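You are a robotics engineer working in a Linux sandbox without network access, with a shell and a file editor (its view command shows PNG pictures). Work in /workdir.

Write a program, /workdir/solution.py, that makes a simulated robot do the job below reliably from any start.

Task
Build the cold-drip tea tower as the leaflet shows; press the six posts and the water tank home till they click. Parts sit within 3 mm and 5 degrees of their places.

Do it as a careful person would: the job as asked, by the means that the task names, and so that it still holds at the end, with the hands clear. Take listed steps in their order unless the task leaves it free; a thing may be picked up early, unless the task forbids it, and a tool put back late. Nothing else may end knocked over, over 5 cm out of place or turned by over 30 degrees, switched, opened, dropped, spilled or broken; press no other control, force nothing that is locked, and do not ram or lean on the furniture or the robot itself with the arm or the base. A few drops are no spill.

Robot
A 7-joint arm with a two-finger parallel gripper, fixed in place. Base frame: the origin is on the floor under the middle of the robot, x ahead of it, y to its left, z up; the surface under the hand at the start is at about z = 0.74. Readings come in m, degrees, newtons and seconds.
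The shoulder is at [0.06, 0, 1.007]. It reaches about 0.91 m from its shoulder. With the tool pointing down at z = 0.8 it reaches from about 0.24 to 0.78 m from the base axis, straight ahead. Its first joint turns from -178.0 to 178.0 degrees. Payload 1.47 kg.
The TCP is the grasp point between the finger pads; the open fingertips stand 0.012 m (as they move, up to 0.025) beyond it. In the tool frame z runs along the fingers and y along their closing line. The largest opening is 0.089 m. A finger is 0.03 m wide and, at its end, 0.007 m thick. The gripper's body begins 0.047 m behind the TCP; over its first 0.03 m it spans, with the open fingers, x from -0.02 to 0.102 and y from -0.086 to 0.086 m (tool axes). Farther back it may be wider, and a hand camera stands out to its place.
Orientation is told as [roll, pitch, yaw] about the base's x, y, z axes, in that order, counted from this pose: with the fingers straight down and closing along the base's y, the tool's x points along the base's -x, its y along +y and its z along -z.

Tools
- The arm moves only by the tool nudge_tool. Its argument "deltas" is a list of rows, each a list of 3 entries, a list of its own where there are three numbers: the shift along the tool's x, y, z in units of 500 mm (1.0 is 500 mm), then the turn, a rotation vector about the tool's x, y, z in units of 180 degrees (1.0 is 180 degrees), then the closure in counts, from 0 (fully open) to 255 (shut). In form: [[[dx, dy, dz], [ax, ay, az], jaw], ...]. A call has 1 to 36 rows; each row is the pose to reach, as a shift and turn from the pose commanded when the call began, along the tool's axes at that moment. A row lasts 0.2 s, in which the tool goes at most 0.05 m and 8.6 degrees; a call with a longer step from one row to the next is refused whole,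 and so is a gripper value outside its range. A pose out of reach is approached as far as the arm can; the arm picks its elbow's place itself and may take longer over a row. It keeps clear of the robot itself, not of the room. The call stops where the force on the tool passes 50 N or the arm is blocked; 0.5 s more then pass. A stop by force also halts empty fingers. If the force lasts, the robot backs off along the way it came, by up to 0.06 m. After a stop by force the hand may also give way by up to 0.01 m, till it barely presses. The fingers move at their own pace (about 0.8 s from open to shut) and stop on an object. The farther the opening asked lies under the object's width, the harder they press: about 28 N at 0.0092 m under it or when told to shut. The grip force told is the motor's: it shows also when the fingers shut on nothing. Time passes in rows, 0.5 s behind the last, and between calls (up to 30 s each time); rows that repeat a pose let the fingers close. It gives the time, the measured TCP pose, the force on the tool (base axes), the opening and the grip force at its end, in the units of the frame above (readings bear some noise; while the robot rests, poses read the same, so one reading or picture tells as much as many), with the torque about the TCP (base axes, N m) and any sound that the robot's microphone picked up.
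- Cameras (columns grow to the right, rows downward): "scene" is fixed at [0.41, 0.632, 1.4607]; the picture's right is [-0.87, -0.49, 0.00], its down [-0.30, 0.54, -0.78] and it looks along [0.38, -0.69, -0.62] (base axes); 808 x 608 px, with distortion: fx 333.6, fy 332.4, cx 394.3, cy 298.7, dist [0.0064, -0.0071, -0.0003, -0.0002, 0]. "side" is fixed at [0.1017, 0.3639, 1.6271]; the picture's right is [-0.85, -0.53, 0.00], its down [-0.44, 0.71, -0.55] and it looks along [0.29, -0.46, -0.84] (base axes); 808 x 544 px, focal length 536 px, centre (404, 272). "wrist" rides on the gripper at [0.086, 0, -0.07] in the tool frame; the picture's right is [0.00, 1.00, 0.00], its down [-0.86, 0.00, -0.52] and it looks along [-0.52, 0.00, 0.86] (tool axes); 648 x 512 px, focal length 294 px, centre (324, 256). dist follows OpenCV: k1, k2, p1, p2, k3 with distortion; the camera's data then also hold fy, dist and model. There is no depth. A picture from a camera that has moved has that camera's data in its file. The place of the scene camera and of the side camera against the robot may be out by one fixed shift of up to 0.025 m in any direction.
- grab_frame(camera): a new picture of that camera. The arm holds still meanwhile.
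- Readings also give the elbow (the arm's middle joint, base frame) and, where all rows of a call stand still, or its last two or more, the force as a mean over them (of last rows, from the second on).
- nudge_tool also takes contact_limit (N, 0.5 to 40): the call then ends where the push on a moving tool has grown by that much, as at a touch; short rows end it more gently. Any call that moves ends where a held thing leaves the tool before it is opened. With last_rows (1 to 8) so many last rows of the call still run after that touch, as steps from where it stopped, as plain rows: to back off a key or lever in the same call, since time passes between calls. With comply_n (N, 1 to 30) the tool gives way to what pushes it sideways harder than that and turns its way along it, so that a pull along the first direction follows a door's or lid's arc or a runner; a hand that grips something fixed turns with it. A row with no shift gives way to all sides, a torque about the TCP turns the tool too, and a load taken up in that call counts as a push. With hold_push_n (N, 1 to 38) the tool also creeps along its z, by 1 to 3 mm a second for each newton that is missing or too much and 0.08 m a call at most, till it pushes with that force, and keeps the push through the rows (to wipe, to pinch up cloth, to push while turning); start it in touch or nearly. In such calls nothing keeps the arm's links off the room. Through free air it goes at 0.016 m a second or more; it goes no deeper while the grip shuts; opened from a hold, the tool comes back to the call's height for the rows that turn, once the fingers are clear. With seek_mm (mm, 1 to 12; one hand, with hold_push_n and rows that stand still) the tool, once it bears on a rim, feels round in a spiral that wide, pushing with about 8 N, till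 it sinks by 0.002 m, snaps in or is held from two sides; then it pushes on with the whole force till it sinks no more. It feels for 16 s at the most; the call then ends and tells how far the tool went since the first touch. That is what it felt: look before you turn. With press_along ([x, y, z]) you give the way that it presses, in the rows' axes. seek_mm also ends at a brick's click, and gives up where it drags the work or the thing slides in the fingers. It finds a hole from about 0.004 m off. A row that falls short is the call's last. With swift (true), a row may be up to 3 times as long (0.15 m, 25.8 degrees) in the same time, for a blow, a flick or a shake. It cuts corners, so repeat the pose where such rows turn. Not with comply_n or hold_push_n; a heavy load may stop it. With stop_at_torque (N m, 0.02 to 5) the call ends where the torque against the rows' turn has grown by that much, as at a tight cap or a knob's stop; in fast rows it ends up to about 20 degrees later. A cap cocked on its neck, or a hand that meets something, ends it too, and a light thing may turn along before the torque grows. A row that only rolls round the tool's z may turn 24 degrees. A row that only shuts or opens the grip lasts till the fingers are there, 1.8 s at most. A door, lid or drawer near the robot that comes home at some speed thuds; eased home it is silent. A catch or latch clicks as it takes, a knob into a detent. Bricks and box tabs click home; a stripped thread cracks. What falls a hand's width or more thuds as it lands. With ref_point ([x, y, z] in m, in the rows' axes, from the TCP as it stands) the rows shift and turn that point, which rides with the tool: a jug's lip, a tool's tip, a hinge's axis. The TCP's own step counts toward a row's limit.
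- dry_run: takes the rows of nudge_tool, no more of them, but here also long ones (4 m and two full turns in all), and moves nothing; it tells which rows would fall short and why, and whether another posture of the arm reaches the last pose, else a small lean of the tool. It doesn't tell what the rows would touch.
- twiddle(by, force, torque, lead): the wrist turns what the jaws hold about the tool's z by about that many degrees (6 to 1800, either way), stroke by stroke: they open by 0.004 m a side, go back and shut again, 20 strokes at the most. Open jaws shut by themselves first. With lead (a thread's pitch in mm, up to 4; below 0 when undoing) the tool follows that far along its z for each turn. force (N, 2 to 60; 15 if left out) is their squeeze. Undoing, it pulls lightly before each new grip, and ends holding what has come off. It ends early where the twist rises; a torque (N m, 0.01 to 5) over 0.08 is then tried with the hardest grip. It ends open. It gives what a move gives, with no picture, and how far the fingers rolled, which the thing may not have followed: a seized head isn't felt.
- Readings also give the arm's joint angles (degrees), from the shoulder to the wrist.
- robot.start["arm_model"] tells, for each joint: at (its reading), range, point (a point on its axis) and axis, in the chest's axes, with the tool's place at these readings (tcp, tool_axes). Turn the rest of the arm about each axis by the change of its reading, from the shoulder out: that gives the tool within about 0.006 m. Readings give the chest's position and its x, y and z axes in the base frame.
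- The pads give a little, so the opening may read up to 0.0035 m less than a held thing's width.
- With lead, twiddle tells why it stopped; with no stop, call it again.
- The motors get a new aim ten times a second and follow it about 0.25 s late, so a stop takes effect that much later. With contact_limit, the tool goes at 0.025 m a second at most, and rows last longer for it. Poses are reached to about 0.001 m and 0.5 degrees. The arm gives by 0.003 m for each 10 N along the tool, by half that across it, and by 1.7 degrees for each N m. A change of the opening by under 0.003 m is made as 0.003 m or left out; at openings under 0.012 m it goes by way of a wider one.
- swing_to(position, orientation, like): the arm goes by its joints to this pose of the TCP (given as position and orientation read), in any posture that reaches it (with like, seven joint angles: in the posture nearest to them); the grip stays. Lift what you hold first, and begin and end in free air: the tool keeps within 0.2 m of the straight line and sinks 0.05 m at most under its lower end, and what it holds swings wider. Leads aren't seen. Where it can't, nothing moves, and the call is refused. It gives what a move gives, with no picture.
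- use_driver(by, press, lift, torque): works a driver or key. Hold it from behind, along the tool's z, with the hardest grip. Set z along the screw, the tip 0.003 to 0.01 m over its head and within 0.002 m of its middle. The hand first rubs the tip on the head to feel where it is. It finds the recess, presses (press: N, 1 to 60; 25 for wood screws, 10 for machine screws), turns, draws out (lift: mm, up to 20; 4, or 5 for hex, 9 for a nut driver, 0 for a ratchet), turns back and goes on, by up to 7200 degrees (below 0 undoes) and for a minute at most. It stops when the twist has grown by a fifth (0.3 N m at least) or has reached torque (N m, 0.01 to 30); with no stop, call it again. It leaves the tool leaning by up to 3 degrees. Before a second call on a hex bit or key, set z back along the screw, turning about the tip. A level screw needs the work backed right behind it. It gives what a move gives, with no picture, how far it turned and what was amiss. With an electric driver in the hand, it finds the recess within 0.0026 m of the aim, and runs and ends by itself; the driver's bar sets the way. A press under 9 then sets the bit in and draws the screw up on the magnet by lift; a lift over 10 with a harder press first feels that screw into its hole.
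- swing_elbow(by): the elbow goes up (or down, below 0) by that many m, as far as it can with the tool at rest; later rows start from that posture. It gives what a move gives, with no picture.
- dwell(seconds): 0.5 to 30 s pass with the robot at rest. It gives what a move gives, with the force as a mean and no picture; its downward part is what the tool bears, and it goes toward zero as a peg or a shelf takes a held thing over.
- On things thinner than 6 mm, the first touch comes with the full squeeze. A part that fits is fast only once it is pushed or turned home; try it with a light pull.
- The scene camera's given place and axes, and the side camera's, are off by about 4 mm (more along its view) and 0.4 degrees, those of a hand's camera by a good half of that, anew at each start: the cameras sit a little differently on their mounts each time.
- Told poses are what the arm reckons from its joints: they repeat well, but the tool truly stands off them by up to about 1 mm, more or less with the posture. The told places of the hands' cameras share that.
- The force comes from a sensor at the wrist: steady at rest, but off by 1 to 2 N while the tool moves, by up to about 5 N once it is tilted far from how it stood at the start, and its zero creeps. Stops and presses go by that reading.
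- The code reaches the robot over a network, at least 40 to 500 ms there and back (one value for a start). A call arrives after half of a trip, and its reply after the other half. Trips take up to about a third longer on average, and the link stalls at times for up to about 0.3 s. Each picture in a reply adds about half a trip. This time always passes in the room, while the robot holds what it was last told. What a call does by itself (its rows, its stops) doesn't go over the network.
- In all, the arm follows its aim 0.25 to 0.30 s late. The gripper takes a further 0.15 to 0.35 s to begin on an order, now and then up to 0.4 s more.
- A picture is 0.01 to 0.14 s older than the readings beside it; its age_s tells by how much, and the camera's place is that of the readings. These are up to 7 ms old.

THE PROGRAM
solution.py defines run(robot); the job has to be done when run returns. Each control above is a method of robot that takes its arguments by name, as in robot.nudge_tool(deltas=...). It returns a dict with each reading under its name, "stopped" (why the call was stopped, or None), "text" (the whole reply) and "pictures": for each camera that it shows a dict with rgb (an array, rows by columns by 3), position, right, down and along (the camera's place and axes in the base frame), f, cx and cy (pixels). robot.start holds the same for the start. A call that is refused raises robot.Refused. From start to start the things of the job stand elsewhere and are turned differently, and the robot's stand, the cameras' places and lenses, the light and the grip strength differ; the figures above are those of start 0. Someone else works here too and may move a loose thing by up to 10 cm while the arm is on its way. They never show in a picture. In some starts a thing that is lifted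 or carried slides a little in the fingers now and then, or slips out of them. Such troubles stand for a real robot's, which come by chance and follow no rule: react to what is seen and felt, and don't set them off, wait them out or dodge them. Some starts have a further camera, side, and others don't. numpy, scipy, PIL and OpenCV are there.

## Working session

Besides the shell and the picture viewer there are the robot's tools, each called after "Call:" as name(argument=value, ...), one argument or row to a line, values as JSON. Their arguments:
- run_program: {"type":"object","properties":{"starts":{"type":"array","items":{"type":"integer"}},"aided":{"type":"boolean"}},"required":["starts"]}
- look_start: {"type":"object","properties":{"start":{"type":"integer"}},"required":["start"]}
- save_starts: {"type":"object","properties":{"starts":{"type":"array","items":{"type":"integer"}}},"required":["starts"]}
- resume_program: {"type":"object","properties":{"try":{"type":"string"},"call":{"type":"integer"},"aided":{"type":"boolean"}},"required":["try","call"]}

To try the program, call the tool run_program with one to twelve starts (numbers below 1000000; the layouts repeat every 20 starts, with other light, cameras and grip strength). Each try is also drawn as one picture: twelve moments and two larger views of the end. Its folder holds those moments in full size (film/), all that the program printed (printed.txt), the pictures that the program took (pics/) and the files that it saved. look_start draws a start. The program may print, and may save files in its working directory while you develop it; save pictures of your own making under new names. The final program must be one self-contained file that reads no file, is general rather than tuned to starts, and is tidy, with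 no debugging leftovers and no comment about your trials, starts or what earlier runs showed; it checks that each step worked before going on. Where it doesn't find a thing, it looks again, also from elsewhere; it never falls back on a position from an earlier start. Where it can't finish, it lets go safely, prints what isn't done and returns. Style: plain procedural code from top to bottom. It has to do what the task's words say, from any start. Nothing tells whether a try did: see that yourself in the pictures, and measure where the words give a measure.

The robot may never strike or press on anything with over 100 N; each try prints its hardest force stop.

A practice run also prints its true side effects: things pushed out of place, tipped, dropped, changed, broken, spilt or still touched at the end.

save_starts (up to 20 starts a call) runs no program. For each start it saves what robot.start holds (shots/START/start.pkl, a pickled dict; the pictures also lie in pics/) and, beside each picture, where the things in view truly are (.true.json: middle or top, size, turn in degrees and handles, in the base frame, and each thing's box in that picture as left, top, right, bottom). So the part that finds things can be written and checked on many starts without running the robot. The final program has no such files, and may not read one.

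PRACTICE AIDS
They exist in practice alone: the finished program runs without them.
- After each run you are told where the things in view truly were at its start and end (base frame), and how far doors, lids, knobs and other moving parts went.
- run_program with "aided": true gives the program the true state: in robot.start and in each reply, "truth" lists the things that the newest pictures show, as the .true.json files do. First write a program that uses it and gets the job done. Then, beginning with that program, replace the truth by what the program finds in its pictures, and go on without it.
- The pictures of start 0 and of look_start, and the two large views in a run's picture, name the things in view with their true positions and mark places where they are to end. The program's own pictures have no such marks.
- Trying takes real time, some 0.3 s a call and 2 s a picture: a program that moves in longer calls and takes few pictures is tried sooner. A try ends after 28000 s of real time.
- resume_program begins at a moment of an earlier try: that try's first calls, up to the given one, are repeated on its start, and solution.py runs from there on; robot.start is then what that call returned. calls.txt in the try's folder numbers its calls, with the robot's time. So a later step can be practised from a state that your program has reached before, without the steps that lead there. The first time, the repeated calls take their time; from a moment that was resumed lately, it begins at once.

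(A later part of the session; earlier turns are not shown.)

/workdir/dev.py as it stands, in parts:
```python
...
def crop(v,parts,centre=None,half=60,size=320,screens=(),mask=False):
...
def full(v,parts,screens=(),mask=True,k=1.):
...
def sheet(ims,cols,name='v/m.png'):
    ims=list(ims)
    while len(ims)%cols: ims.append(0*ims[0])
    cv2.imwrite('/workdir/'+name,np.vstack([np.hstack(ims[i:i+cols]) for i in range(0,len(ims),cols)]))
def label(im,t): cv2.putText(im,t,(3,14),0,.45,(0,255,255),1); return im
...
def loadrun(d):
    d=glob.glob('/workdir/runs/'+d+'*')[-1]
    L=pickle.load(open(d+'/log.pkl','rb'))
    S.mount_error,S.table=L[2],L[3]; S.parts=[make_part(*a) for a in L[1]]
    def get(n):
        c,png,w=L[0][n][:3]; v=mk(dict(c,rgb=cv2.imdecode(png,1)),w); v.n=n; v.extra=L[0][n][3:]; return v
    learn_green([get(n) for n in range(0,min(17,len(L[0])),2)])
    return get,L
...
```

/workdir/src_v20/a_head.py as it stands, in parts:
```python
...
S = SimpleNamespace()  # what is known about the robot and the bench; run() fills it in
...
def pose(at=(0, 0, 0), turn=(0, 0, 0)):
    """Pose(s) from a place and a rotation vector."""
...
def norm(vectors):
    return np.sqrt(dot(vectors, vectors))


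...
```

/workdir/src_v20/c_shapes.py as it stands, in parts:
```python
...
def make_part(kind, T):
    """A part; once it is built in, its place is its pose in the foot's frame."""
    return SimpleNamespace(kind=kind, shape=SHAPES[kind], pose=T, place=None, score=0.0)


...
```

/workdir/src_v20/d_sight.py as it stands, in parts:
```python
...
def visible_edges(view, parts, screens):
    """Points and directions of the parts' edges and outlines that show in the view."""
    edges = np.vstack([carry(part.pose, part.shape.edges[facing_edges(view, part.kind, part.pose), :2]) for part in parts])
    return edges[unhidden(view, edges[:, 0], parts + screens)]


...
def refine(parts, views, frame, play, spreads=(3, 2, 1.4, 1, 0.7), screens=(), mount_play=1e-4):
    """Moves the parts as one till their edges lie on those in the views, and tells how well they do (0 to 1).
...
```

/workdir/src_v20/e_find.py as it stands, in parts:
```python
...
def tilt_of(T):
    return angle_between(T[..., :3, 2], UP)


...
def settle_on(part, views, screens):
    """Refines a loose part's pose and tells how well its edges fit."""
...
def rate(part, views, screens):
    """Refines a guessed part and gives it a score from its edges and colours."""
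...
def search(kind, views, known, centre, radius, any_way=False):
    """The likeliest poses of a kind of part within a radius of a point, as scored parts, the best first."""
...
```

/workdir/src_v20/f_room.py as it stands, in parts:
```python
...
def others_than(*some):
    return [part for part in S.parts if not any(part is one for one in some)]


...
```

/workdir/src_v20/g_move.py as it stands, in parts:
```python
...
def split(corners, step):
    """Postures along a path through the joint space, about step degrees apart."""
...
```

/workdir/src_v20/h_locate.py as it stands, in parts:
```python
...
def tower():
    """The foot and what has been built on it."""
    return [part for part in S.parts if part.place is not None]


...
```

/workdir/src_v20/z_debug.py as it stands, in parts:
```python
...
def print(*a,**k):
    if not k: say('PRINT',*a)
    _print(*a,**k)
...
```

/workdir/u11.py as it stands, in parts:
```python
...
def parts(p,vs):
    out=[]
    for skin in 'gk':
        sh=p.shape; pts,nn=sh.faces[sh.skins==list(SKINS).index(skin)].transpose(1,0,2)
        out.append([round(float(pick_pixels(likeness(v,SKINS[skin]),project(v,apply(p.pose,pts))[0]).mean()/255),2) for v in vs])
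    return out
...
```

```bash
cd /workdir; grep -A48 "TRUTH moved large oak shelf \[524" runs/020_start72/log.txt | grep -v -E "swung|carried" | cut -c1-210; echo; grep -B1 -A5 "seek_mm" runs/01[3-9]*/log.txt runs/020*/log.txt | grep -E "approach|push" | cut -c6-190
```

```text
 670    TRUTH moved large oak shelf [524. 204. 747.] [557. 258. 747.]
 675 inspect large shelf 0.69->0.69 moved 65.4 tilt 180 [573. 252. 747.] [64, 65] ERR [ 0.   0.7 -0.2] tilt 180/0
 687 plan large shelf cost 26.0 tilt 120 open 50 [ 60.  57.  -1. 101.  97. -59. -26.] ('REST', array([479.1, 266.6, 779.6]), np.float64(55.00000008023789))
 699   approach [20  6  0] False off [ 0.2  0.2 -0.8] 0.5 F [-0.5, -0.3, -0.2]
 705  took: v66 fit 0.91/0.91 shift [0.5 0.1 0.2] w 28.1
 711    REFUSED swing_to it found no way there; nothing moved [ 39.  29.   0.  97.  99. -11. -29.] [20. 26.  1. 99. 72. 43. 14.] [650. 340. 940.]
 722  grip v67 fits [8.4 8.4 3.9 3.6 3.7] change [-0.6  0.3  0.3] [-0.2 -0.3 -0. ] ERR [ 0.2  1.2 -0.2] tilt 55/125
 724   approach [22] False off [-0.1  0.1 21.4] 0.4 F [1.7, 3.0, 0.9]
 731    #364 nudge_tool stop: stopped in row 5: the force on the tool changed by as much as was asked; the commanded pose now lies on the ro | heard None F [1.6, 3.4, 2.2] w 0.0281 at [504. 224. 821.] 
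 731   approach [  8   2  -4 -10] True off [ 0.5 -0.5 -0.3] 0.3 F [1.6, 3.4, 2.2]
 733 == large shelf (call 366)
 735    TRUTH moved large oak shelf [481. 263. 844.] [500. 231. 747.]
 739 inspect large shelf 0.69->0.70 moved 47.1 tilt 180 [492. 246. 747.] [68, 69] ERR [ 0.3 30.6  0. ] tilt 180/180
 751 plan large shelf cost 25.8 tilt 135 open 50 [  6.  36.   1. 106.  44.  67.  38.] ('REST', array([472.4, 265.6, 786.7]), np.float64(75.00000003070473))
 765   approach [20  6  0] False off [0.1 0.2 0. ] 0.3 F [1.0, 2.1, 1.3]
 771  took: v70 fit 0.91/0.90 shift [-0.6  1.   0.1] w 28.1
 782    REFUSED swing_to it found no way there; nothing moved [  0.  -7.   1. 121. -63.  -4.  45.] [  1.  -3.  -0. 139. -92. -48.  53.] [ 460.  240. 1020.]
 790  grip v71 fits [7.3 7.3 7.  5.  4.5] change [ 0.5 -0.3  0. ] [0.  0.1 0. ] ERR [ 0.3  0.9 -1.5] tilt 75/75
 792   approach [22] False off [-0.2  0.5 22.1] 0.2 F [0.6, 1.8, 0.0]
 801    #405 nudge_tool stop: stopped in row 5: the force on the tool changed by as much as was asked; the commanded pose now lies on the ro | heard None F [0.5, 1.8, 1.0] w 0.0281 at [457. 237. 836.] 
 801   approach [  8   2  -4 -10] True off [ 0.2 -0.4 -1.1] 0.5 F [0.5, 1.8, 1.0]
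 804 == large shelf (call 407)
 807    TRUTH moved large oak shelf [473. 268. 852.] [445. 217. 747.]
 813 inspect large shelf 0.70->0.71 moved 60.4 tilt 0 [453. 233. 747.] [72, 73] ERR [25.8 16.3  0.4] tilt 0/0
 814 plan large shelf cost 2.2 tilt 0 open 50 [ 28.  24.   0. 122.   0.  34.  28.] 
 821   approach [20  6  0] False off [ 0.6 -0.   0.2] 0.4 F [0.0, 0.1, 0.8]
 828  took: v74 fit 0.92/0.90 shift [ 0.4 -0.3 -0.1] w 28.1
 844  grip v75 fits [8.6 8.6 8.5 7.4 7.1] change [-0.1  0.2 -0.8] [ 0.  -0.4 -0.1] ERR [ 22.8 -19.   -1. ] tilt 1/0
 844  tower v75 True fits 0.72 0.78 change [ 0.1 -0.3] 0.46 ERR [ 0.1  0.2 -0.5] tilt 0/0
 846   approach [20.2] False off [ 0.4 -0.2 19.6] 0.5 F [-0.1, 0.4, -0.2]
 853  grip v76 fits [8.6 8.6 6.7 7.7 5.5] change [ 0.1  0.  -0.1] [-0.  0. -0.] ERR [ 22.4 -19.6  -0.6] tilt 0/0
 853  tower v76 True fits 0.72 0.78 change [-0.2  0.6] 0.00 ERR [-0.1  0.9 -0.5] tilt 0/0
 867    #455 nudge_tool stop: stopped in row 4: the force on the tool changed by as much as was asked; the commanded pose now lies on the ro | heard None F [-0.1, -0.8, 1.2] w 0.0281 at [ 534. -118.  887.] 
 867   approach [14.2 11.2  5.6 -2.  -7. ] True off [-0.3 -0.2 -1. ] 0.1 F [-0.1, -0.8, 1.2]

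013_start41/log.txt-1543   approach [11.6  8.6  4.3 -2. ] True off [-0.6 -0.2  9.2] 0.4 F [-0.3, 0.6, 0.5]
013_start41/log.txt:1582   push 10 {'seek_mm': 3} moved [ 1.5  2.9 -1.1] F [-1.8, -1.5, 6.9] []
013_start41/log.txt-1587   approach [15.6] False off [ 0.3 -0.3 15.5] 0.4 F [0.0, 1.1, -0.2]
013_start41/log.txt-1602   approach [11.6  8.6  4.3 -2. ] True off [-0.1  0.3  8.3] 0.3 F [-0.2, 0.8, 0.6]
013_start41/log.txt:1619   push 10 {'seek_mm': 3} moved [ -4.6   2.4 -10. ] F [-0.4, 0.2, 2.1] ['stopped in row 6: it sank and bears again, or is held from two sides; the commanded pose
013_start41/log.txt-1623   push 19.5 {} moved [ 1.3  0.2 -1.3] F [-4.9, -4.5, 19.4] 
013_start41/log.txt-1627   push 2 {} moved [-0.2 -0.2  0. ] F [0.1, -0.8, 2.9] 
013_start41/log.txt-1764   approach [11.6  8.6  4.3 -2. ] True off [-0.5 -0.2 10.5] 0.2 F [-0.7, 0.2, 0.8]
013_start41/log.txt:1814   push 10 {'seek_mm': 3} moved [  0.7   2.9 -11. ] F [-0.5, -1.7, 7.9] []
013_start41/log.txt-1820   push 19.5 {} moved [ 0.5  0.7 -1.4] F [-4.9, -6.1, 20.6] 
013_start41/log.txt-1825   push 2 {} moved [-0.9 -0.4  0.3] F [1.4, -1.6, 1.9] 
013_start41/log.txt:2117   push 10 {'seek_mm': 3} moved [ 0.  -2.2 -9.6] F [2.6, 0.9, 3.8] ['stopped in row 6: it sank and bears again, or is held from two sides; the commanded pose is 
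013_start41/log.txt-2122   push 19.5 {} moved [ 0.5  0.2 -1.4] F [-1.4, 0.3, 19.3] 
013_start41/log.txt-2127   push 30 {} moved [-0.1  0.4 -1. ] F [-2.6, 2.2, 29.8] 
013_start41/log.txt-2133   push 2 {} moved [-0.2 -0.1  0.3] F [2.3, 1.4, 2.8] 
013_start44/log.txt:1167   push 10 {'seek_mm': 3} moved [ 0.6 -0.7 -9. ] F [-0.2, -0.7, 1.4] ['stopped in row 6: it sank and bears again, or is held from two sides; the commanded pose i
013_start44/log.txt-1169   push 19.5 {} moved [ 0.4 -0.1 -1.7] F [-6.2, -7.1, 18.9] 
013_start44/log.txt-1172   push 2 {} moved [ 0.  -0.6  0.1] F [0.1, -2.5, 1.0] 
013_start44/log.txt-1227   approach [11.2  8.2  4.1 -2. ] True off [-0.1 -0.2  8.1] 0.1 F [0.1, 0.1, -0.5]
013_start44/log.txt:1250   push 10 {'seek_mm': 3} moved [ 0.7  2.  -9.8] F [-4.6, -4.8, 8.7] []
013_start44/log.txt-1253   push 19.5 {} moved [ 0.  -0.4 -1.3] F [-8.9, -8.1, 19.4] 
013_start44/log.txt-1255   push 2 {} moved [-0.3 -0.3  0. ] F [-1.0, -3.8, 1.5] 
013_start44/log.txt-1549   approach [11.6  8.6  4.3 -2. ] True off [ 0.7  0.1 10.7] 0.4 F [0.2, 0.1, 0.4]
013_start44/log.txt:1581   push 10 {'seek_mm': 3} moved [ 1.6  0.2 -1.5] F [0.3, 1.7, 7.0] []
013_start44/log.txt-1584   approach [15.6] False off [ 0.1  0.3 16.3] 0.1 F [0.7, 0.3, -0.7]
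013_start44/log.txt-1604   approach [11.6  8.6  4.3 -2. ] False off [0.4 0.1 0.2] 0.3 F [-0.2, -0.5, 1.2]
013_start44/log.txt-1667   approach [11.6  8.6  4.3 -2. ] True off [ 0.7 -0.3  7.7] 0.2 F [0.7, 0.0, 0.1]
013_start44/log.txt:1707   push 10 {'seek_mm': 3} moved [  0.3   1.9 -10.6] F [-3.2, -5.1, 8.7] []
013_start44/log.txt-1711   push 19.5 {} moved [ 1.6 -0.8 -1.6] F [-6.1, -9.0, 18.5] 
013_start44/log.txt-1715   push 2 {} moved [-0.2 -0.6  0.2] F [0.4, -4.3, 1.7] 
013_start47/log.txt:1108   push 10 {'seek_mm': 3} moved [-2.8  0.6 -5.1] F [0.6, 0.6, 0.4] ['stopped in row 6: it sank and bears again, or is held from two sides; the commanded pose is 
013_start47/log.txt-1169   approach [11.2  8.2  4.1 -2. ] True off [0.6 0.  8.1] 0.5 F [0.3, 0.0, -0.2]
013_start47/log.txt:1192   push 10 {'seek_mm': 3} moved [  1.6  -0.4 -10.8] F [-4.8, 1.4, 7.9] []
013_start47/log.txt-1195   push 19.5 {} moved [ 1.5  0.9 -0.6] F [-9.0, 1.2, 19.1] 
013_start47/log.txt-1198   push 30 {} moved [  0.    1.  -12.9] F [-8.7, 3.1, 19.3] 
013_start47/log.txt-1200   push 2 {} moved [-2.2 -1.  -0.9] F [-2.4, 1.8, 0.5] 
013_start47/log.txt:1268   push 10 {'seek_mm': 3} moved [  0.8  -2.4 -10. ] F [0.1, 0.6, 1.4] ['stopped in row 6: it sank and bears again, or is held from two sides; the commanded pose 
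013_start47/log.txt-1270   push 19.5 {} moved [ 1.6  0.1 -1.3] F [-5.5, 2.0, 18.5] 
013_start47/log.txt-1273   push 2 {} moved [-1.6  0.  -0.1] F [-0.8, 0.3, 2.7] 
013_start47/log.txt-1682   approach [11.6  8.6  4.3 -2. ] True off [ 0.3 -0.5  9.9] 0.1 F [0.0, -0.3, 1.1]
013_start47/log.txt:1721   push 10 {'seek_mm': 3} moved [ 2.   1.6 -2.1] F [-2.2, 2.5, 8.7] []
013_start47/log.txt-1726   approach [15.6] False off [ 0.1  0.2 16. ] 0.1 F [0.5, -0.1, 0.1]
013_start47/log.txt-1744   approach [11.6  8.6  4.3 -2. ] True off [-0.1 -0.   8.4] 0.3 F [0.4, 0.2, 0.4]
013_start47/log.txt:1766   push 10 {'seek_mm': 3} moved [ -2.4  -2.  -10.4] F [0.4, -0.2, 1.4] ['stopped in row 6: it sank and bears again, or is held from two sides; the commanded pose
013_start47/log.txt-1772   push 19.5 {} moved [ 1.  -0.2 -1.5] F [-4.9, -0.6, 17.6] 
013_start47/log.txt-1778   push 2 {} moved [-0.4  0.3  0. ] F [0.6, -0.5, 2.5] 
013_start47/log.txt-1866   approach [11.6  8.6  4.3 -2. ] True off [ 0.3 -0.2  9.6] 0.1 F [0.4, 0.0, 1.3]
013_start47/log.txt:1920   push 10 {'seek_mm': 3} moved [ 0.9 -2.1 -1.6] F [1.7, 3.3, 7.9] []
013_start47/log.txt-1926   approach [15.6] False off [ 0.2  0.2 15.5] 0.3 F [0.8, 0.2, 0.2]
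013_start47/log.txt-1950   approach [11.6  8.6  4.3 -2. ] True off [ 0.4 -0.6  8.3] 0.3 F [0.0, 0.4, 0.9]
013_start47/log.txt:1974   push 10 {'seek_mm': 3} moved [-3.5  2.2 -9.9] F [0.3, 0.1, 1.1] ['stopped in row 6: it sank and bears again, or is held from two sides; the commanded pose is 
013_start47/log.txt-1981   push 19.5 {} moved [ 1.7 -0.2 -1.2] F [-5.9, 1.5, 19.1] 
013_start47/log.txt-1987   push 2 {} moved [-0.9 -0.4 -0.1] F [0.2, 0.0, 2.8] 
013_start47/log.txt-2071   approach [11.6  8.6  4.3 -2. ] True off [0.6 0.1 9.9] 0.1 F [-0.4, -0.2, 1.7]
013_start47/log.txt:2118   push 10 {'seek_mm': 3} moved [ 1.8 -1.8 -1.6] F [2.5, 0.6, 7.4] []
013_start47/log.txt-2124   approach [15.6] False off [-0.2  1.  16.5] 0.1 F [0.0, 0.0, 0.5]
013_start47/log.txt-2144   approach [11.6  8.6  4.3 -2. ] True off [0.2 0.5 8.1] 0.3 F [-0.1, 0.4, 0.7]
013_start47/log.txt:2150   push 10 {'seek_mm': 3} moved [ 0.8 -0.5 -9. ] F [-0.6, 0.2, 1.8] ['stopped in row 6: it sank and bears again, or is held from two sides; the commanded pose is
013_start47/log.txt-2156   push 19.5 {} moved [ 1.  -0.4 -1.5] F [-6.5, 0.8, 19.2] 
013_start47/log.txt-2161   push 2 {} moved [-0.8  0.1  0. ] F [-0.9, 0.6, 3.0] 
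013_start48/log.txt:2081   push 10 {'seek_mm': 3} moved [  0.7  -3.3 -10.8] F [-0.4, 0.2, 1.6] ['stopped in row 6: it sank and bears again, or is held from two sides; the commanded pose
013_start48/log.txt-2085   push 19.5 {} moved [ 1.   1.  -1.3] F [-5.1, -4.8, 18.9] 
013_start48/log.txt-2089   push 2 {} moved [-0.3 -0.5  0. ] F [1.2, 1.6, 1.9] 
013_start49/log.txt-1723   approach [11.6  8.6  4.3 -2. ] True off [0.5 0.1 9.4] 0.5 F [0.7, 0.0, 0.0]
013_start49/log.txt:1776   push 10 {'seek_mm': 3} moved [  2.5   0.9 -10.6] F [-1.9, -0.9, 7.0] []
013_start49/log.txt-1782   push 19.5 {} moved [ 0.5 -0.3 -1.1] F [-7.3, 0.8, 19.9] 
013_start49/log.txt-1788   push 2 {} moved [-0.9  0.1  0. ] F [-1.6, -2.7, 3.1] 
013_start66/log.txt:1277   push 10 {'seek_mm': 3} moved [ -2.8  -0.9 -10.3] F [-0.1, -0.5, 1.2] ['stopped in row 6: it sank and bears again, or is held from two sides; the commanded pos
013_start66/log.txt-1280   push 19.5 {} moved [ 1.1  1.5 -1.1] F [-6.9, -6.0, 20.7] 
013_start66/log.txt-1283   push 2 {} moved [ 0.2 -1.4 -0.2] F [2.7, -0.7, 2.0] 
013_start66/log.txt-1599   approach [11.6  8.6  4.3 -2. ] True off [0.1 0.1 9.7] 0.2 F [-0.1, 0.1, 0.9]
013_start66/log.txt:1631   push 10 {'seek_mm': 3} moved [ 1.3  3.2 -0.9] F [-0.7, -2.5, 8.1] []
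013_start66/log.txt-1635   approach [15.6] False off [ 0.6 -0.1 16.4] 0.2 F [-0.2, 0.1, -0.2]
013_start66/log.txt-1649   approach [11.6  8.6  4.3 -2. ] True off [0.1 0.4 8.4] 0.4 F [0.1, 0.2, 0.7]
013_start66/log.txt:1679   push 10 {'seek_mm': 3} moved [ -0.8   1.3 -10.7] F [-0.3, -0.4, 1.3] ['stopped in row 6: it sank and bears again, or is held from two sides; the commanded pos
013_start66/log.txt-1683   push 19.5 {} moved [ 1.2  0.7 -1.1] F [-4.2, -5.3, 18.8] 
013_start66/log.txt-1688   push 2 {} moved [-0.5 -0.5  0.1] F [0.4, 0.3, 2.5] 
013_start66/log.txt-1849   approach [11.6  8.6  4.3 -2. ] True off [-0.2 -0.   9.3] 0.3 F [0.1, 0.1, 0.7]
013_start66/log.txt:1897   push 10 {'seek_mm': 3} moved [ 3.1 -2.2 -1.2] F [-2.4, 1.5, 7.3] []
013_start66/log.txt-1902   approach [15.6] False off [-0.   0.7 16.6] 0.2 F [0.0, 0.1, 0.1]
013_start66/log.txt-1924   approach [11.6  8.6  4.3 -2. ] True off [0.2 0.1 8.3] 0.4 F [0.2, -0.2, 0.6]
013_start66/log.txt:1969   push 10 {'seek_mm': 3} moved [ 0.8  3.2 -1.2] F [-2.9, -0.5, 7.9] []
013_start66/log.txt-1974   push 19.5 {} moved [ 0.2  1.8 -0.9] F [-5.1, -1.3, 18.6] 
013_start66/log.txt-1979   push 30 {} moved [ -0.7   1.9 -15.2] F [-6.4, 0.8, 20.5] 
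013_start66/log.txt-1985   push 2 {} moved [ 0.9 -5.1  0.3] F [-0.8, 1.6, 2.7] 
015_start63/log.txt: 820   push 10 {'seek_mm': 5} moved [  0.8   1.1 -22.1] F [0.7, -0.2, 0.5] ['stopped in row 6: it sank and bears again, or is held from two sides; the commanded pose
015_start63/log.txt:1138   push 10 {'seek_mm': 5} moved [ -4.5   3.3 -10.4] F [1.7, -0.6, 0.8] ['stopped in row 6: it sank and bears again, or is held from two sides; the commanded pose
015_start63/log.txt-1144   push 19.5 {} moved [ 1.  -0.4 -1.6] F [-4.0, -1.1, 18.7] 
015_start63/log.txt-1149   push 2 {} moved [-0.2  0.   0. ] F [1.1, -0.5, 2.7] 
015_start65/log.txt- 592   approach [11.2  8.2  4.1 -2.  -7. ] True off [ 0.2 -0.   8.2] 0.2 F [-0.2, 0.2, -0.6]
015_start65/log.txt: 616   push 10 {'seek_mm': 5} moved [ -2.9   3.7 -10.4] F [-3.3, -3.3, 9.1] []
015_start65/log.txt- 619   push 19.5 {} moved [ 0.9 -1.4 -1.5] F [-9.0, -4.8, 20.5] 
015_start65/log.txt- 622   push 2 {} moved [-0.4  0.5  0.1] F [-0.2, -4.7, 3.2] 
015_start72/log.txt: 830   push 10 {'seek_mm': 5} moved [  3.    1.6 -10.2] F [-0.1, 1.8, 1.3] ['stopped in row 6: it sank and bears again, or is held from two sides; the commanded pose
015_start72/log.txt- 832   push 19.5 {} moved [ 0.4 -1.  -1.5] F [-6.4, 3.5, 18.3] 
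015_start72/log.txt- 835   push 2 {} moved [-0.6  0.3  0.2] F [-2.7, 2.1, 1.7] 
015_start72/log.txt:1284   push 10 {'seek_mm': 5} moved [  3.3  -1.4 -10.1] F [-0.4, 0.9, 2.8] ['stopped in row 6: it sank and bears again, or is held from two sides; the commanded pose
015_start72/log.txt-1286   push 19.5 {} moved [ 0.3 -0.4 -1.1] F [-6.6, 2.6, 18.8] 
015_start72/log.txt-1290   push 2 {} moved [-0.5  0.1  0. ] F [-0.4, 0.7, 1.5] 
015_start74/log.txt: 828   push 10 {'seek_mm': 5} moved [ 3.5 -1.5 -9.8] F [-0.5, 0.6, 0.2] ['stopped in row 6: it sank and bears again, or is held from two sides; the commanded pose is
015_start74/log.txt- 830   push 19.5 {} moved [ 0.7  1.1 -1.3] F [-6.8, -3.8, 19.4] 
015_start74/log.txt- 832   push 2 {} moved [-0.9 -0.4 -0.1] F [-1.0, 0.5, 1.9] 
015_start77/log.txt-1151   approach [11.6  8.6  4.3 -2.  -7. ] True off [ 0.5 -0.1 10.4] 0.2 F [-0.4, 0.5, -0.2]
015_start77/log.txt:1204   push 10 {'seek_mm': 5} moved [ -4.2   0.9 -11.6] F [1.8, -3.8, 8.5] []
015_start77/log.txt-1211   push 19.5 {} moved [ 0.6  1.  -0.3] F [-0.9, -5.4, 19.2] 
015_start77/log.txt-1216   push 30 {} moved [  0.5  -1.1 -17.8] F [-0.1, -7.1, 18.6] 
015_start77/log.txt-1222   push 2 {} moved [-0.5  0.4  0.1] F [5.0, -2.3, 1.7] 
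018_start80/log.txt:1845   push 10 {'seek_mm': 6} moved [  0.7   4.9 -10.2] F [-1.1, -1.3, 1.4] ['stopped in row 6: it sank and bears again, or is held from two sides; the commanded pos
018_start80/log.txt-1848   push 19.5 {} moved [-0.3 -0.6 -1.6] F [-5.5, -2.3, 18.4] 
018_start80/log.txt-1850   push 2 {} moved [0.  0.3 0.2] F [-1.9, -1.4, 2.1] 
018_start90/log.txt:1156   push 10 {'seek_mm': 6} moved [ 0.8  0.4 -8.6] F [-0.6, 0.4, 1.0] ['stopped in row 6: it sank and bears again, or is held from two sides; the commanded pose is
018_start90/log.txt-1160   push 19.5 {} moved [ 0.1  1.1 -1.6] F [-6.2, -3.9, 19.2] 
018_start90/log.txt-1164   push 2 {} moved [-0.5 -0.2  0. ] F [-0.6, 2.6, 2.3] 
018_start91/log.txt: 490   push 10 {'seek_mm': 6} moved [-0.2  0.8 -9.5] F [-1.9, 0.6, 0.6] ['stopped in row 6: it sank and bears again, or is held from two sides; the commanded pose is
018_start91/log.txt- 493   push 19.5 {} moved [-0.1 -0.7 -1.7] F [-10.2, 1.6, 19.2] 
018_start91/log.txt- 496   push 2 {} moved [ 0.  -0.9 -0.3] F [-4.0, -1.0, 3.8] 
018_start95/log.txt: 803   push 10 {'seek_mm': 6} moved [  6.8   1.6 -10. ] F [-0.6, -0.1, 2.2] ['stopped in row 6: it sank and bears again, or is held from two sides; the commanded pos
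018_start95/log.txt- 805   push 19.5 {} moved [ 1.3  1.5 -1.2] F [-3.0, -3.0, 18.3] 
018_start95/log.txt- 806   push 30 {} moved [ 1.6  1.1 -9.6] F [-1.9, -4.2, 23.4] 
018_start95/log.txt- 808   push 2 {} moved [-2.1 -2.1  0.8] F [1.1, 1.2, 3.0] 
018_start95/log.txt- 909   approach [11.2  8.2  4.1 -2.  -7. ] True off [ 0.6  0.4 11. ] 0.2 F [-0.4, 0.6, -0.2]
018_start95/log.txt: 928   push 10 {'seek_mm': 6} moved [ -0.3  -6.9 -11.5] F [2.4, 1.1, 9.0] []
018_start95/log.txt- 930   push 19.5 {} moved [ 0.4  1.8 -0.9] F [2.9, 1.3, 17.4] 
018_start95/log.txt- 932   push 2 {} moved [-0.3 -0.8  0. ] F [4.1, 5.9, 2.4] 
018_start95/log.txt:1306   push 10 {'seek_mm': 6} moved [ 0.8  0.3 -9.5] F [-0.7, 0.2, 1.1] ['stopped in row 6: it sank and bears again, or is held from two sides; the commanded pose is
018_start95/log.txt-1310   push 19.5 {} moved [-0.2  0.8 -1.1] F [-2.4, -6.7, 19.7] 
018_start95/log.txt-1314   push 2 {} moved [ 0.  -0.5  0. ] F [-0.6, -0.6, 2.7] 
018_start95/log.txt:1366   push 10 {'seek_mm': 6} moved [ 1.   1.  -8.5] F [-0.7, 0.1, 1.6] ['stopped in row 6: it sank and bears again, or is held from two sides; the commanded pose is
018_start95/log.txt-1369   push 19.5 {} moved [ 0.4  1.4 -1.4] F [-2.7, -8.1, 20.5] 
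018_start95/log.txt-1372   push 2 {} moved [ 0.2 -0.8  0.1] F [0.3, 0.9, 0.9] 
019_start84/log.txt: 448   push 10 {'seek_mm': 6} moved [ 1.2  1.2 -9.6] F [0.1, 0.4, 0.9] ['stopped in row 6: it sank and bears again, or is held from two sides; the commanded pose is 
019_start84/log.txt- 449   push 19.5 {} moved [ 0.3  0.8 -1.5] F [-6.8, -5.1, 18.8] 
019_start84/log.txt- 451   push 2 {} moved [-0.3 -1.1  0.2] F [-1.1, -1.6, 0.4] 
019_start84/log.txt- 616   approach [11.2  8.2  4.1 -2.  -7. ] True off [ 0.9 -1.3  9.6] 0.4 F [-0.4, -0.8, -0.1]
019_start84/log.txt: 637   push 10 {'seek_mm': 6} moved [  3.6   4.4 -10.6] F [-3.2, 2.7, 6.9] []
019_start84/log.txt- 639   push 19.5 {} moved [ 3.5 -2.2 -4.3] F [-4.7, 6.3, 35.4] 
019_start84/log.txt- 641   push 2 {} moved [-0.8 -3.9 -0.1] F [1.8, -1.1, 0.4] 
020_start70/log.txt-1133   approach [11.6  8.6  4.3 -2.  -7. ] True off [ 0.2 -0.6  9.1] 0.2 F [1.1, 0.6, 0.7]
020_start70/log.txt:1168   push 10 {'seek_mm': 6} moved [ -1.9   4.8 -11.8] F [3.8, -6.3, 7.7] []
020_start70/log.txt-1173   push 19.5 {} moved [ 2.4  1.6 -0.7] F [4.1, -7.4, 18.8] 
020_start70/log.txt-1176   push 30 {} moved [  1.1   0.2 -14.4] F [5.8, -7.5, 20.6] 
020_start70/log.txt-1180   push 2 {} moved [-3.2 -0.5  0.7] F [7.2, -1.9, 1.4] 
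020_start70/log.txt:1261   push 10 {'seek_mm': 6} moved [ 0.5  0.6 -8.5] F [0.7, 0.7, 1.0] ['stopped in row 6: it sank and bears again, or is held from two sides; the commanded pose is 
020_start70/log.txt-1265   push 19.5 {} moved [ 0.   0.7 -1.2] F [-3.4, -6.5, 18.9] 
020_start70/log.txt-1270   push 2 {} moved [-0.1 -0.5 -0.2] F [0.4, -0.2, 2.5] 
020_start72/log.txt: 452   push 10 {'seek_mm': 6} moved [-3.4  0.  -4.6] F [0.4, 0.6, 1.0] ['stopped in row 6: it sank and bears again, or is held from two sides; the commanded pose is 
020_start72/log.txt- 568   approach [11.2  8.2  4.1 -2.  -7. ] True off [ 0.4 -0.2 11.1] 0.4 F [0.6, 0.8, 0.6]
020_start72/log.txt: 586   push 10 {'seek_mm': 6} moved [  0.4  -6.4 -11.9] F [3.6, 4.7, 8.5] []
020_start72/log.txt- 588   push 19.5 {} moved [-0.1  0.5 -1.2] F [-0.3, 6.9, 18.5] 
020_start72/log.txt- 589   push 2 {} moved [-2.6 -0.2 -0.1] F [2.7, 5.9, 2.0] 
020_start80/log.txt: 451   push 10 {'seek_mm': 6} moved [-0.5  1.4 -7. ] F [-0.7, 0.0, 0.4] ['stopped in row 6: it sank and bears again, or is held from two sides; the commanded pose is
020_start80/log.txt-1061   approach [11.6  8.6  4.3 -2.  -7. ] True off [-0.   0.2  8.8] 0.1 F [-1.1, -0.3, -0.4]
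020_start80/log.txt:1101   push 10 {'seek_mm': 6} moved [ -6.2  -3.4 -10.7] F [6.3, -2.7, 5.4] []
020_start80/log.txt-1105   push 19.5 {} moved [ 1.1  0.  -1.6] F [3.3, 1.0, 20.2] 
020_start80/log.txt-1109   push 2 {} moved [-2.5 -0.2  0.7] F [3.9, -4.5, 1.0] 
020_start91/log.txt- 965   approach [11.6  8.6  4.3 -2.  -7. ] True off [-0.1 -0.1  8.5] 0.6 F [0.6, 0.9, -0.2]
020_start91/log.txt:1015   push 10 {'seek_mm': 6} moved [ 0.2  6.2 -9.7] F [2.8, -6.2, 7.3] []
020_start91/log.txt-1020   push 19.5 {} moved [ 1.5  0.2 -1.5] F [0.3, -6.6, 19.7] 
020_start91/log.txt-1025   push 2 {} moved [-0.4  1.3  0.4] F [5.3, -4.9, 1.9] 
020_start93/log.txt-1054   approach [11.6  8.6  4.3 -2.  -7. ] True off [ 0.5 -0.   8.1] 0.4 F [0.7, 0.3, -0.3]
020_start93/log.txt:1087   push 10 {'seek_mm': 6} moved [-2.2 -9.8 -9.8] F [6.6, 6.3, 6.8] []
020_start93/log.txt-1092   push 19.5 {} moved [-0.2  0.5 -0.2] F [3.4, 3.6, 19.2] 
020_start93/log.txt-1097   push 30 {} moved [ -0.3   1.2 -15.9] F [5.2, 6.2, 17.6] 
020_start93/log.txt-1101   push 2 {} moved [ 0.7 -5.1  0.1] F [7.1, 3.0, 2.5] 
```

```bash
cd /workdir; export OMP_NUM_THREADS=1 OPENBLAS_NUM_THREADS=1; cat > u19.py <<'E'
from dev import *
get,L=loadrun('020_start93')
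ims=[]
for n in (108,109,110,114):
    v=get(n); ps=[make_part(k,T) for k,T,pl in v.extra[0] if pl is not None or norm(T[:2,3]-v.extra[0][0][1][:2,3])<100]
    ims.append(label(full(v,ps,mask=False),str(n)))
sheet(ims,2)
E
python u19.py; sed -n 660,676p runs/020_start93/calls.txt
```

```text
660 1014.6 s nudge_tool
661 1015.5 s nudge_tool
662 1016.7 s nudge_tool
663 1018.4 s nudge_tool
664 1036.2 s nudge_tool
665 1038.0 s nudge_tool
666 1039.8 s nudge_tool
667 1041.7 s nudge_tool
668 1043.5 s nudge_tool
669 1045.2 s nudge_tool
670 1046.3 s dwell
671 1046.4 s grab_frame
672 1049.5 s swing_to
673 1050.8 s swing_to
674 1051.9 s dwell
675 1052.0 s grab_frame
676 1054.7 s swing_to
```

View /workdir/v/m.png

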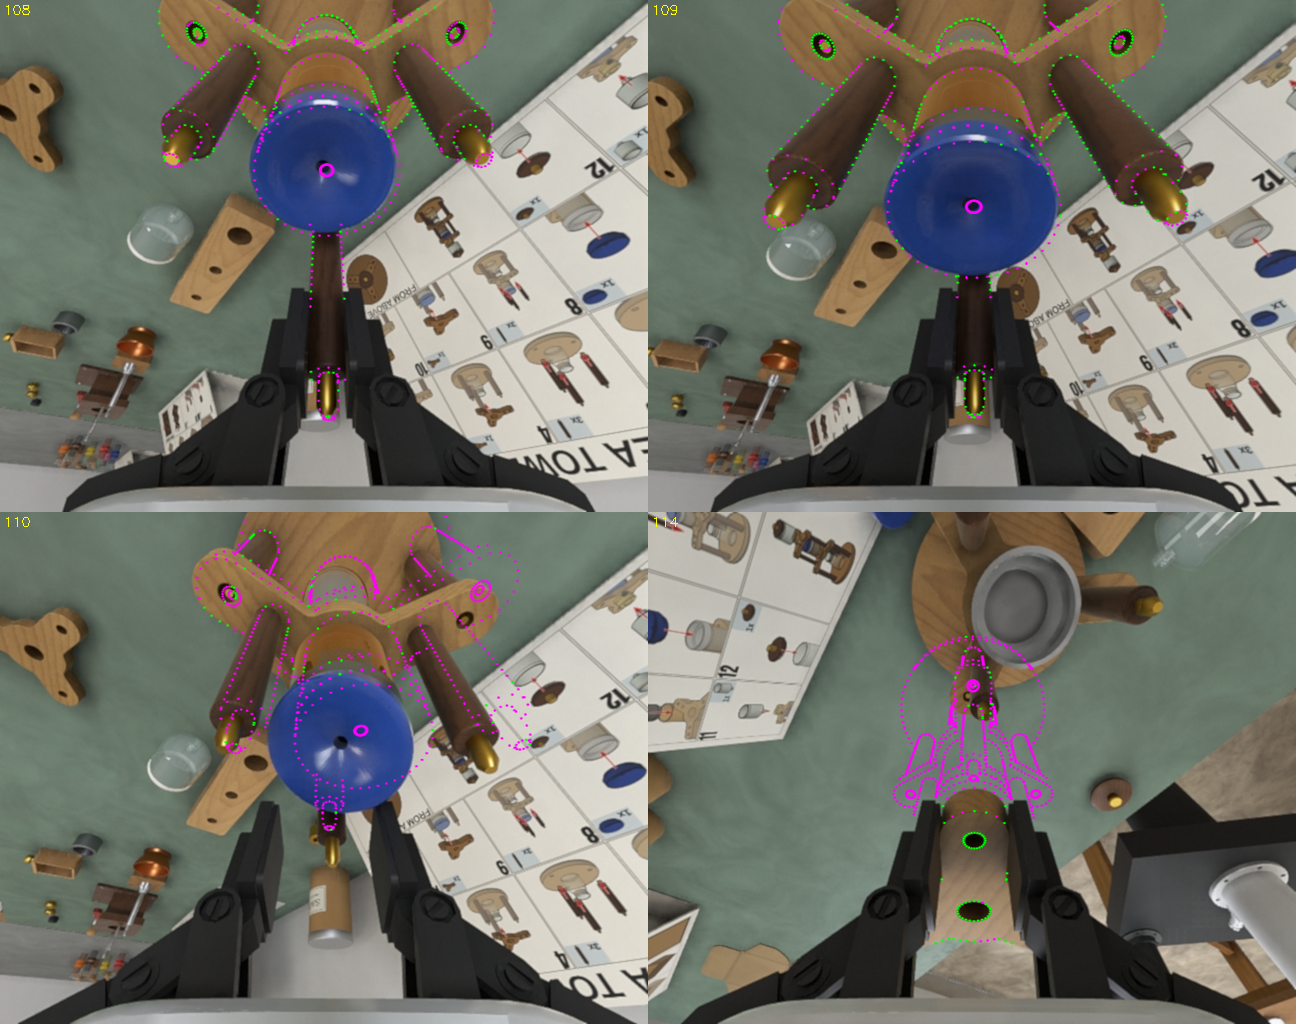

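```bash
cd /workdir; cat > u20.py <<'E'
import re,glob,collections
import numpy as np
C=collections.Counter()
for f in sorted(glob.glob('runs/01[5-9]*/log.txt')+glob.glob('runs/02*/log.txt')):
    L=open(f).read().split('\n'); kind=None; seek=False
    for i,l in enumerate(L):
        m=re.search(r'== ([a-z ]+) \(',l)
        if m: kind=m[1]; seek=False
        if 'seek_mm' in l: seek=True
        if 'push 19.5' in l: C[kind,'19.5','click' if 'snap' in L[i-1] else 'none']+=1
        m=re.search(r'push (30|23.4\d*|36) \{\} moved \[(.*?)\] F (.*)',l)
        if m: print(f[5:16],kind,m[1],'seek' if seek else '',m[2],m[3],'click' if 'snap' in L[i-1] else 'NONE')
print(sorted(C.items()))
H=collections.defaultdict(list)
for f in sorted(glob.glob('runs/01[5-9]*/log.txt')+glob.glob('runs/02*/log.txt')):
    for l in open(f):
        m=re.search(r'== ([a-z ]+) \(',l)
        if m: kind=m[1]
        m=re.search(r'approach \[.* -2\.  -7\. *\] (\w+) off \[(.*?)\]',l)
        if m: H[kind].append(float(m[2].split()[2]))
for k,v in H.items(): v=np.array(v); print(k,len(v),'median %.1f'%np.median(v),'high',np.sort(v[v>2]))
E
python u20.py
```

```text
015_start63 tank 30    1.4   0.3 -12.3 [-0.2, 0.5, 22.6]  click
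015_start65 tank 30   1.1  0.7 -8.  [-5.9, -1.0, 22.9]  click
015_start72 tank 30   0.8 -0.9 -6.7 [-5.2, 2.6, 23.6]  click
015_start74 tank 30   1.2  0.2 -7.  [-5.0, -3.0, 25.8]  click
015_start77 thin post 30 seek   0.5  -1.1 -17.8 [-0.1, -7.1, 18.6]  click
018_start82 tank 30    0.5   0.5 -11.5 [-4.8, 2.0, 24.0]  click
018_start93 tank 30   0.6  0.8 -7.5 [-1.9, -2.7, 24.5]  click
018_start95 thick post 30 seek  1.6  1.1 -9.6 [-1.9, -4.2, 23.4]  NONE
018_start95 thick post 23.400000000000002 seek  1.9  3.1 -1.8 [-3.7, -3.4, 24.9]  click
018_start95 tank 30   0.  -0.1 -1.  [-2.8, -3.3, 27.7]  click
020_start10 tank 30   0.   0.1 -1.1 [1.2, -4.4, 29.4]  click
020_start70 thin post 30 seek   1.1   0.2 -14.4 [5.8, -7.5, 20.6]  NONE
020_start70 thin post 23.400000000000002 seek  0.7  1.2 -1.4 [-2.1, -2.0, 22.4]  click
020_start70 tank 30   0.3  0.9 -6.  [-3.8, -3.0, 26.5]  click
020_start72 tank 30   0.8 -0.2 -3.6 [-4.9, 2.5, 26.2]  click
020_start93 thin post 30 seek  -0.3   1.2 -15.9 [5.2, 6.2, 17.6]  click
020_start93 tank 30   0.8  0.1 -1.5 [-1.4, -1.7, 28.6]  click
[(('tank', '19.5', 'click'), 6), (('tank', '19.5', 'none'), 11), (('thick post', '19.5', 'click'), 60), (('thick post', '19.5', 'none'), 1), (('thin post', '19.5', 'click'), 51), (('thin post', '19.5', 'none'), 3)]
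carafe 21 median 0.5 high [2.8 2.9 2.9 4.5 7.4]
thick post 61 median 1.0 high [ 8.2  9.6  9.6 10.3 10.6 11.  11.  11.1 11.8]
large shelf 19 median -0.6 high []
amber glass 18 median -0.2 high [ 2.3 20.5]
infuser 18 median -0.9 high []
dish 18 median -0.8 high []
thin post 54 median 0.7 high [ 8.1  8.3  8.5  8.8  8.9  9.1  9.2  9.4  9.4 10.  10.4 11.3]
small shelf 18 median -0.9 high []
nozzle 18 median -0.6 high []
tank 17 median 0.6 high []
lid 17 median 0.1 high []
```

```bash
cd /workdir; export OMP_NUM_THREADS=1 OPENBLAS_NUM_THREADS=1; cat > u21.py <<'E'
from dev import *
get,L=loadrun('020_start72'); ims=[]
for ns in ((61,62),(64,65),(68,69),(72,73)):
    vs=[get(n) for n in ns]
    ps=[make_part(k,T) for k,T,pl in L[0][ns[-1]+1][3]]; p=[x for x in ps if x.kind=='large shelf'][0]; S.parts=ps; oth=others_than(p)
    r=make_part(p.kind,p.pose@pose(2*p.shape.middle)@pose(turn=(180,0,0)))
    out=[]
    for x in (p,r):
        s=rate(x,vs,oth); out.append('tilt %.0f s%.3f e%.3f'%(tilt_of(x.pose),s,settle_on(x,vs,oth)))
        ims.append(label(crop(vs[0],[x],half=100,size=330),out[-1]))
    print(ns,out)
sheet(ims,4)
def parts_fit(run,ns,at):
    get,L=loadrun(run); vs=[get(n) for n in ns]; S.parts=[]
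    for k,T,pl in L[0][at][3]:
        S.parts.append(make_part(k,T)); S.parts[-1].place=pl
    s=''
    for p in tower()[1:]:
        if 'post' in p.kind: continue
        oth=[o for o in tower() if o is not p]; n=sum(len(visible_edges(v,[p],oth)) for v in vs)
        s+=' | %s %d %.2f'%(p.kind[:7],n,refine([p],vs,p.pose,(0.7,0.7,0.7,0.01,0.01,0.01),(2,1.4,1),oth))
    print(run,ns,s)
parts_fit('020_start93',(115,116,117),118)
parts_fit('020_start93',(119,120,121),122)
parts_fit('020_start93',(124,125,126),127)
parts_fit('020_start93',(133,134,135),136)
for ns in ((231,232,233),(262,263,264),(292,293,294),(325,326,327)): parts_fit('019_start84',ns,ns[-1]+1)
E
python u21.py; grep -c find_tower runs/01[5-9]*/log.txt; awk '/tower v132/{f=1} f' runs/020_start93/log.txt | grep -v -E "swung|carried" | head -30 | cut -c1-200
```

```text
(61, 62) ['tilt 0 s0.690 e0.862', 'tilt 180 s0.663 e0.861']
(64, 65) ['tilt 180 s0.688 e0.872', 'tilt 0 s0.703 e0.881']
(68, 69) ['tilt 180 s0.669 e0.853', 'tilt 0 s0.640 e0.706']
(72, 73) ['tilt 0 s0.711 e0.854', 'tilt 180 s0.678 e0.844']
020_start93 (115, 116, 117)  | large s 498 0.23 | infuser 40 0.23 | dish 111 0.25 | amber g 74 0.35 | carafe 269 0.24
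020_start93 (119, 120, 121)  | large s 651 0.26 | infuser 85 0.43 | dish 183 0.16 | amber g 117 0.54 | carafe 182 0.49
020_start93 (124, 125, 126)  | large s 524 0.25 | infuser 129 0.32 | dish 264 0.26 | amber g 131 0.40 | carafe 218 0.54
020_start93 (133, 134, 135)  | large s 520 0.21 | infuser 121 0.36 | dish 260 0.23 | amber g 141 0.42 | carafe 220 0.57
019_start84 (231, 232, 233)  | large s 452 0.84 | small s 81 0.77 | infuser 47 0.61 | dish 144 0.77 | amber g 63 0.61 | carafe 395 0.66 | nozzle 129 0.68
019_start84 (262, 263, 264)  | large s 448 0.83 | small s 79 0.74 | infuser 47 0.60 | dish 145 0.72 | amber g 64 0.60 | carafe 397 0.66 | nozzle 132 0.63
019_start84 (292, 293, 294)  | large s 450 0.82 | small s 82 0.71 | infuser 47 0.59 | dish 144 0.71 | amber g 66 0.59 | carafe 395 0.66 | nozzle 135 0.66
019_start84 (325, 326, 327)  | large s 454 0.83 | small s 80 0.71 | infuser 47 0.59 | dish 142 0.74 | amber g 62 0.59 | carafe 396 0.65 | nozzle 118 0.70
runs/015_start63/log.txt:0
runs/015_start65/log.txt:0
runs/015_start70/log.txt:4
runs/015_start72/log.txt:1
runs/015_start74/log.txt:1
runs/015_start77/log.txt:0
runs/018_start80/log.txt:6
runs/018_start82/log.txt:0
runs/018_start90/log.txt:0
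runs/018_start91/log.txt:0
runs/018_start93/log.txt:0
runs/018_start95/log.txt:1
runs/019_start84/log.txt:18
runs/019_start86/log.txt:7
runs/019_start96/log.txt:18
runs/019_start99/log.txt:16
1352  tower v132 False fits 0.45 0.33 change [0. 0.] -0.00 ERR [-1.8 -0.5 -0.3] tilt 0/0
1391  find_tower [  -0.1    0.7    0.7    0.    -0.  -119.7]
1398  grip v136 fits [8.5 8.5 7.  5.  4.9] change [ 0.  -0.1  0.1] [0. 0. 0.] ERR [-0.  -0.9 -1.6] tilt 0/0
1399  tower v136 True fits 0.35 0.34 change [ 1.  -0.9] 0.38 ERR [-1.4 -0.9 -0.3] tilt 0/0
1401   approach [20.2] False off [ 0.5 -0.2 20.7] 0.4 F [0.5, -0.5, -0.4]
1406  grip v137 fits [8.1 8.1 5.8 4.7 4.3] change [-0. -0.  0.] [ 0. -0.  0.] ERR [ 0.2 -1.2 -0.8] tilt 0/0
1406  tower v137 False fits 0.39 0.35 change [0. 0.] -0.00 ERR [-1.4 -0.9 -0.3] tilt 0/0
1445  find_tower [ -0.9   0.3   0.3   0.    0.  -19.3]
1457  grip v141 fits [7.8 8.6 7.4 4.4 5.3] change [0.2 0.1 1.5] [-0.   2.1  0. ] ERR [-0.2 -0.1 -1.1] tilt 2/2
1457  tower v141 True fits 0.69 0.73 change [ 0.4 -0.6] -0.06 ERR [-1.  -0.6 -0.3] tilt 0/0
1459   approach [20.2] False off [ 0.7  0.1 20.2] 0.4 F [0.4, -0.6, -0.5]
1462  grip v142 fits [8.8 8.8 4.9 5.6 3.3] change [-0.1 -0.   0. ] [-0. -0.  0.] ERR [-0.6  0.  -1.3] tilt 0/1
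1462  tower v142 True fits 0.71 0.74 change [0.  0.2] -0.12 ERR [-1.  -0.4 -0.3] tilt 0/0
1473    #889 nudge_tool stop: stopped in row 4: the force on the tool changed by as much as was asked; the commanded pose now lies on the ro | heard None F [0.5, -0.8, 0.7] w 0.0279 at [583. 361. 984.
1473   approach [14.2 11.2  5.6 -2.  -7. ] True off [ 0.2  0.  -1.5] 0.4 F [0.5, -0.8, 0.7]
1476  tower v143 True fits 0.69 0.75 change [-0.1 -0.3] 0.12 ERR [-1.1 -0.7 -0.3] tilt 0/0
1477  seat True True fits 0.73 0.74 [-0.1 -0.4 -1.4  0.1  0.  -0.2] ERR [-0.5 -0.3 -1.4] tilt 0/0
1477 == nozzle (call 893)
1488 inspect nozzle 0.72->0.67 moved 0.4 tilt 0 [817. 363. 767.] [144, 145] ERR [-1.7 -0.5 -0.9] tilt 0/0
1493 plan nozzle cost 9.3 tilt 30 open 52 [ 25.  75.   1.  39.   6.  37. -12.] 
1505   approach [20  6  0] False off [-0.3  0.5 -0.3] 0.4 F [0.4, -0.4, 0.1]
1511  took: v146 fit 0.81/0.73 shift [ 0.3 -0.1 -0. ] w 29.2
1521  grip v147 fits [6.  6.3 7.4 5.  5.4] change [ 0.7 -0.1  1. ] [-0.5 -0.   0.8] ERR [-0.8 -0.1 -1. ] tilt 0/2
1521  tower v147 True fits 0.78 0.82 change [-1.3  0.3] -0.01 ERR [-2.4 -0.4 -0.3] tilt 0/0
1522   approach [28.2] False off [-0.4 -0.2 28. ] 0.4 F [0.2, -1.0, -1.3]
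1527  grip v148 fits [6.8 6.7 6.7 6.5 4.5] change [-0.2 -0.2  0.2] [-0.3 -0.   0.5] ERR [-1.1  0.  -1.7] tilt 0/2
1527  tower v148 True fits 0.77 0.78 change [ 0.2 -0.1] 0.12 ERR [-2.2 -0.5 -0.3] tilt 0/0
1539    #938 nudge_tool stop: stopped in row 5: the force on the tool changed by as much as was asked; the commanded pose now lies on the ro | heard None F [0.1, -0.6, 0.7] w 0.0292 at [ 583.  395. 10
1539   approach [22.2 19.2  9.6 -2.  -7. ] True off [ 0.2 -0.2 -1.1] 0.3 F [0.1, -0.6, 0.7]
1544  tower v149 True fits 0.82 0.79 change [-0.2 -0. ] -0.10 ERR [-2.4 -0.5 -0.3] tilt 0/0
```

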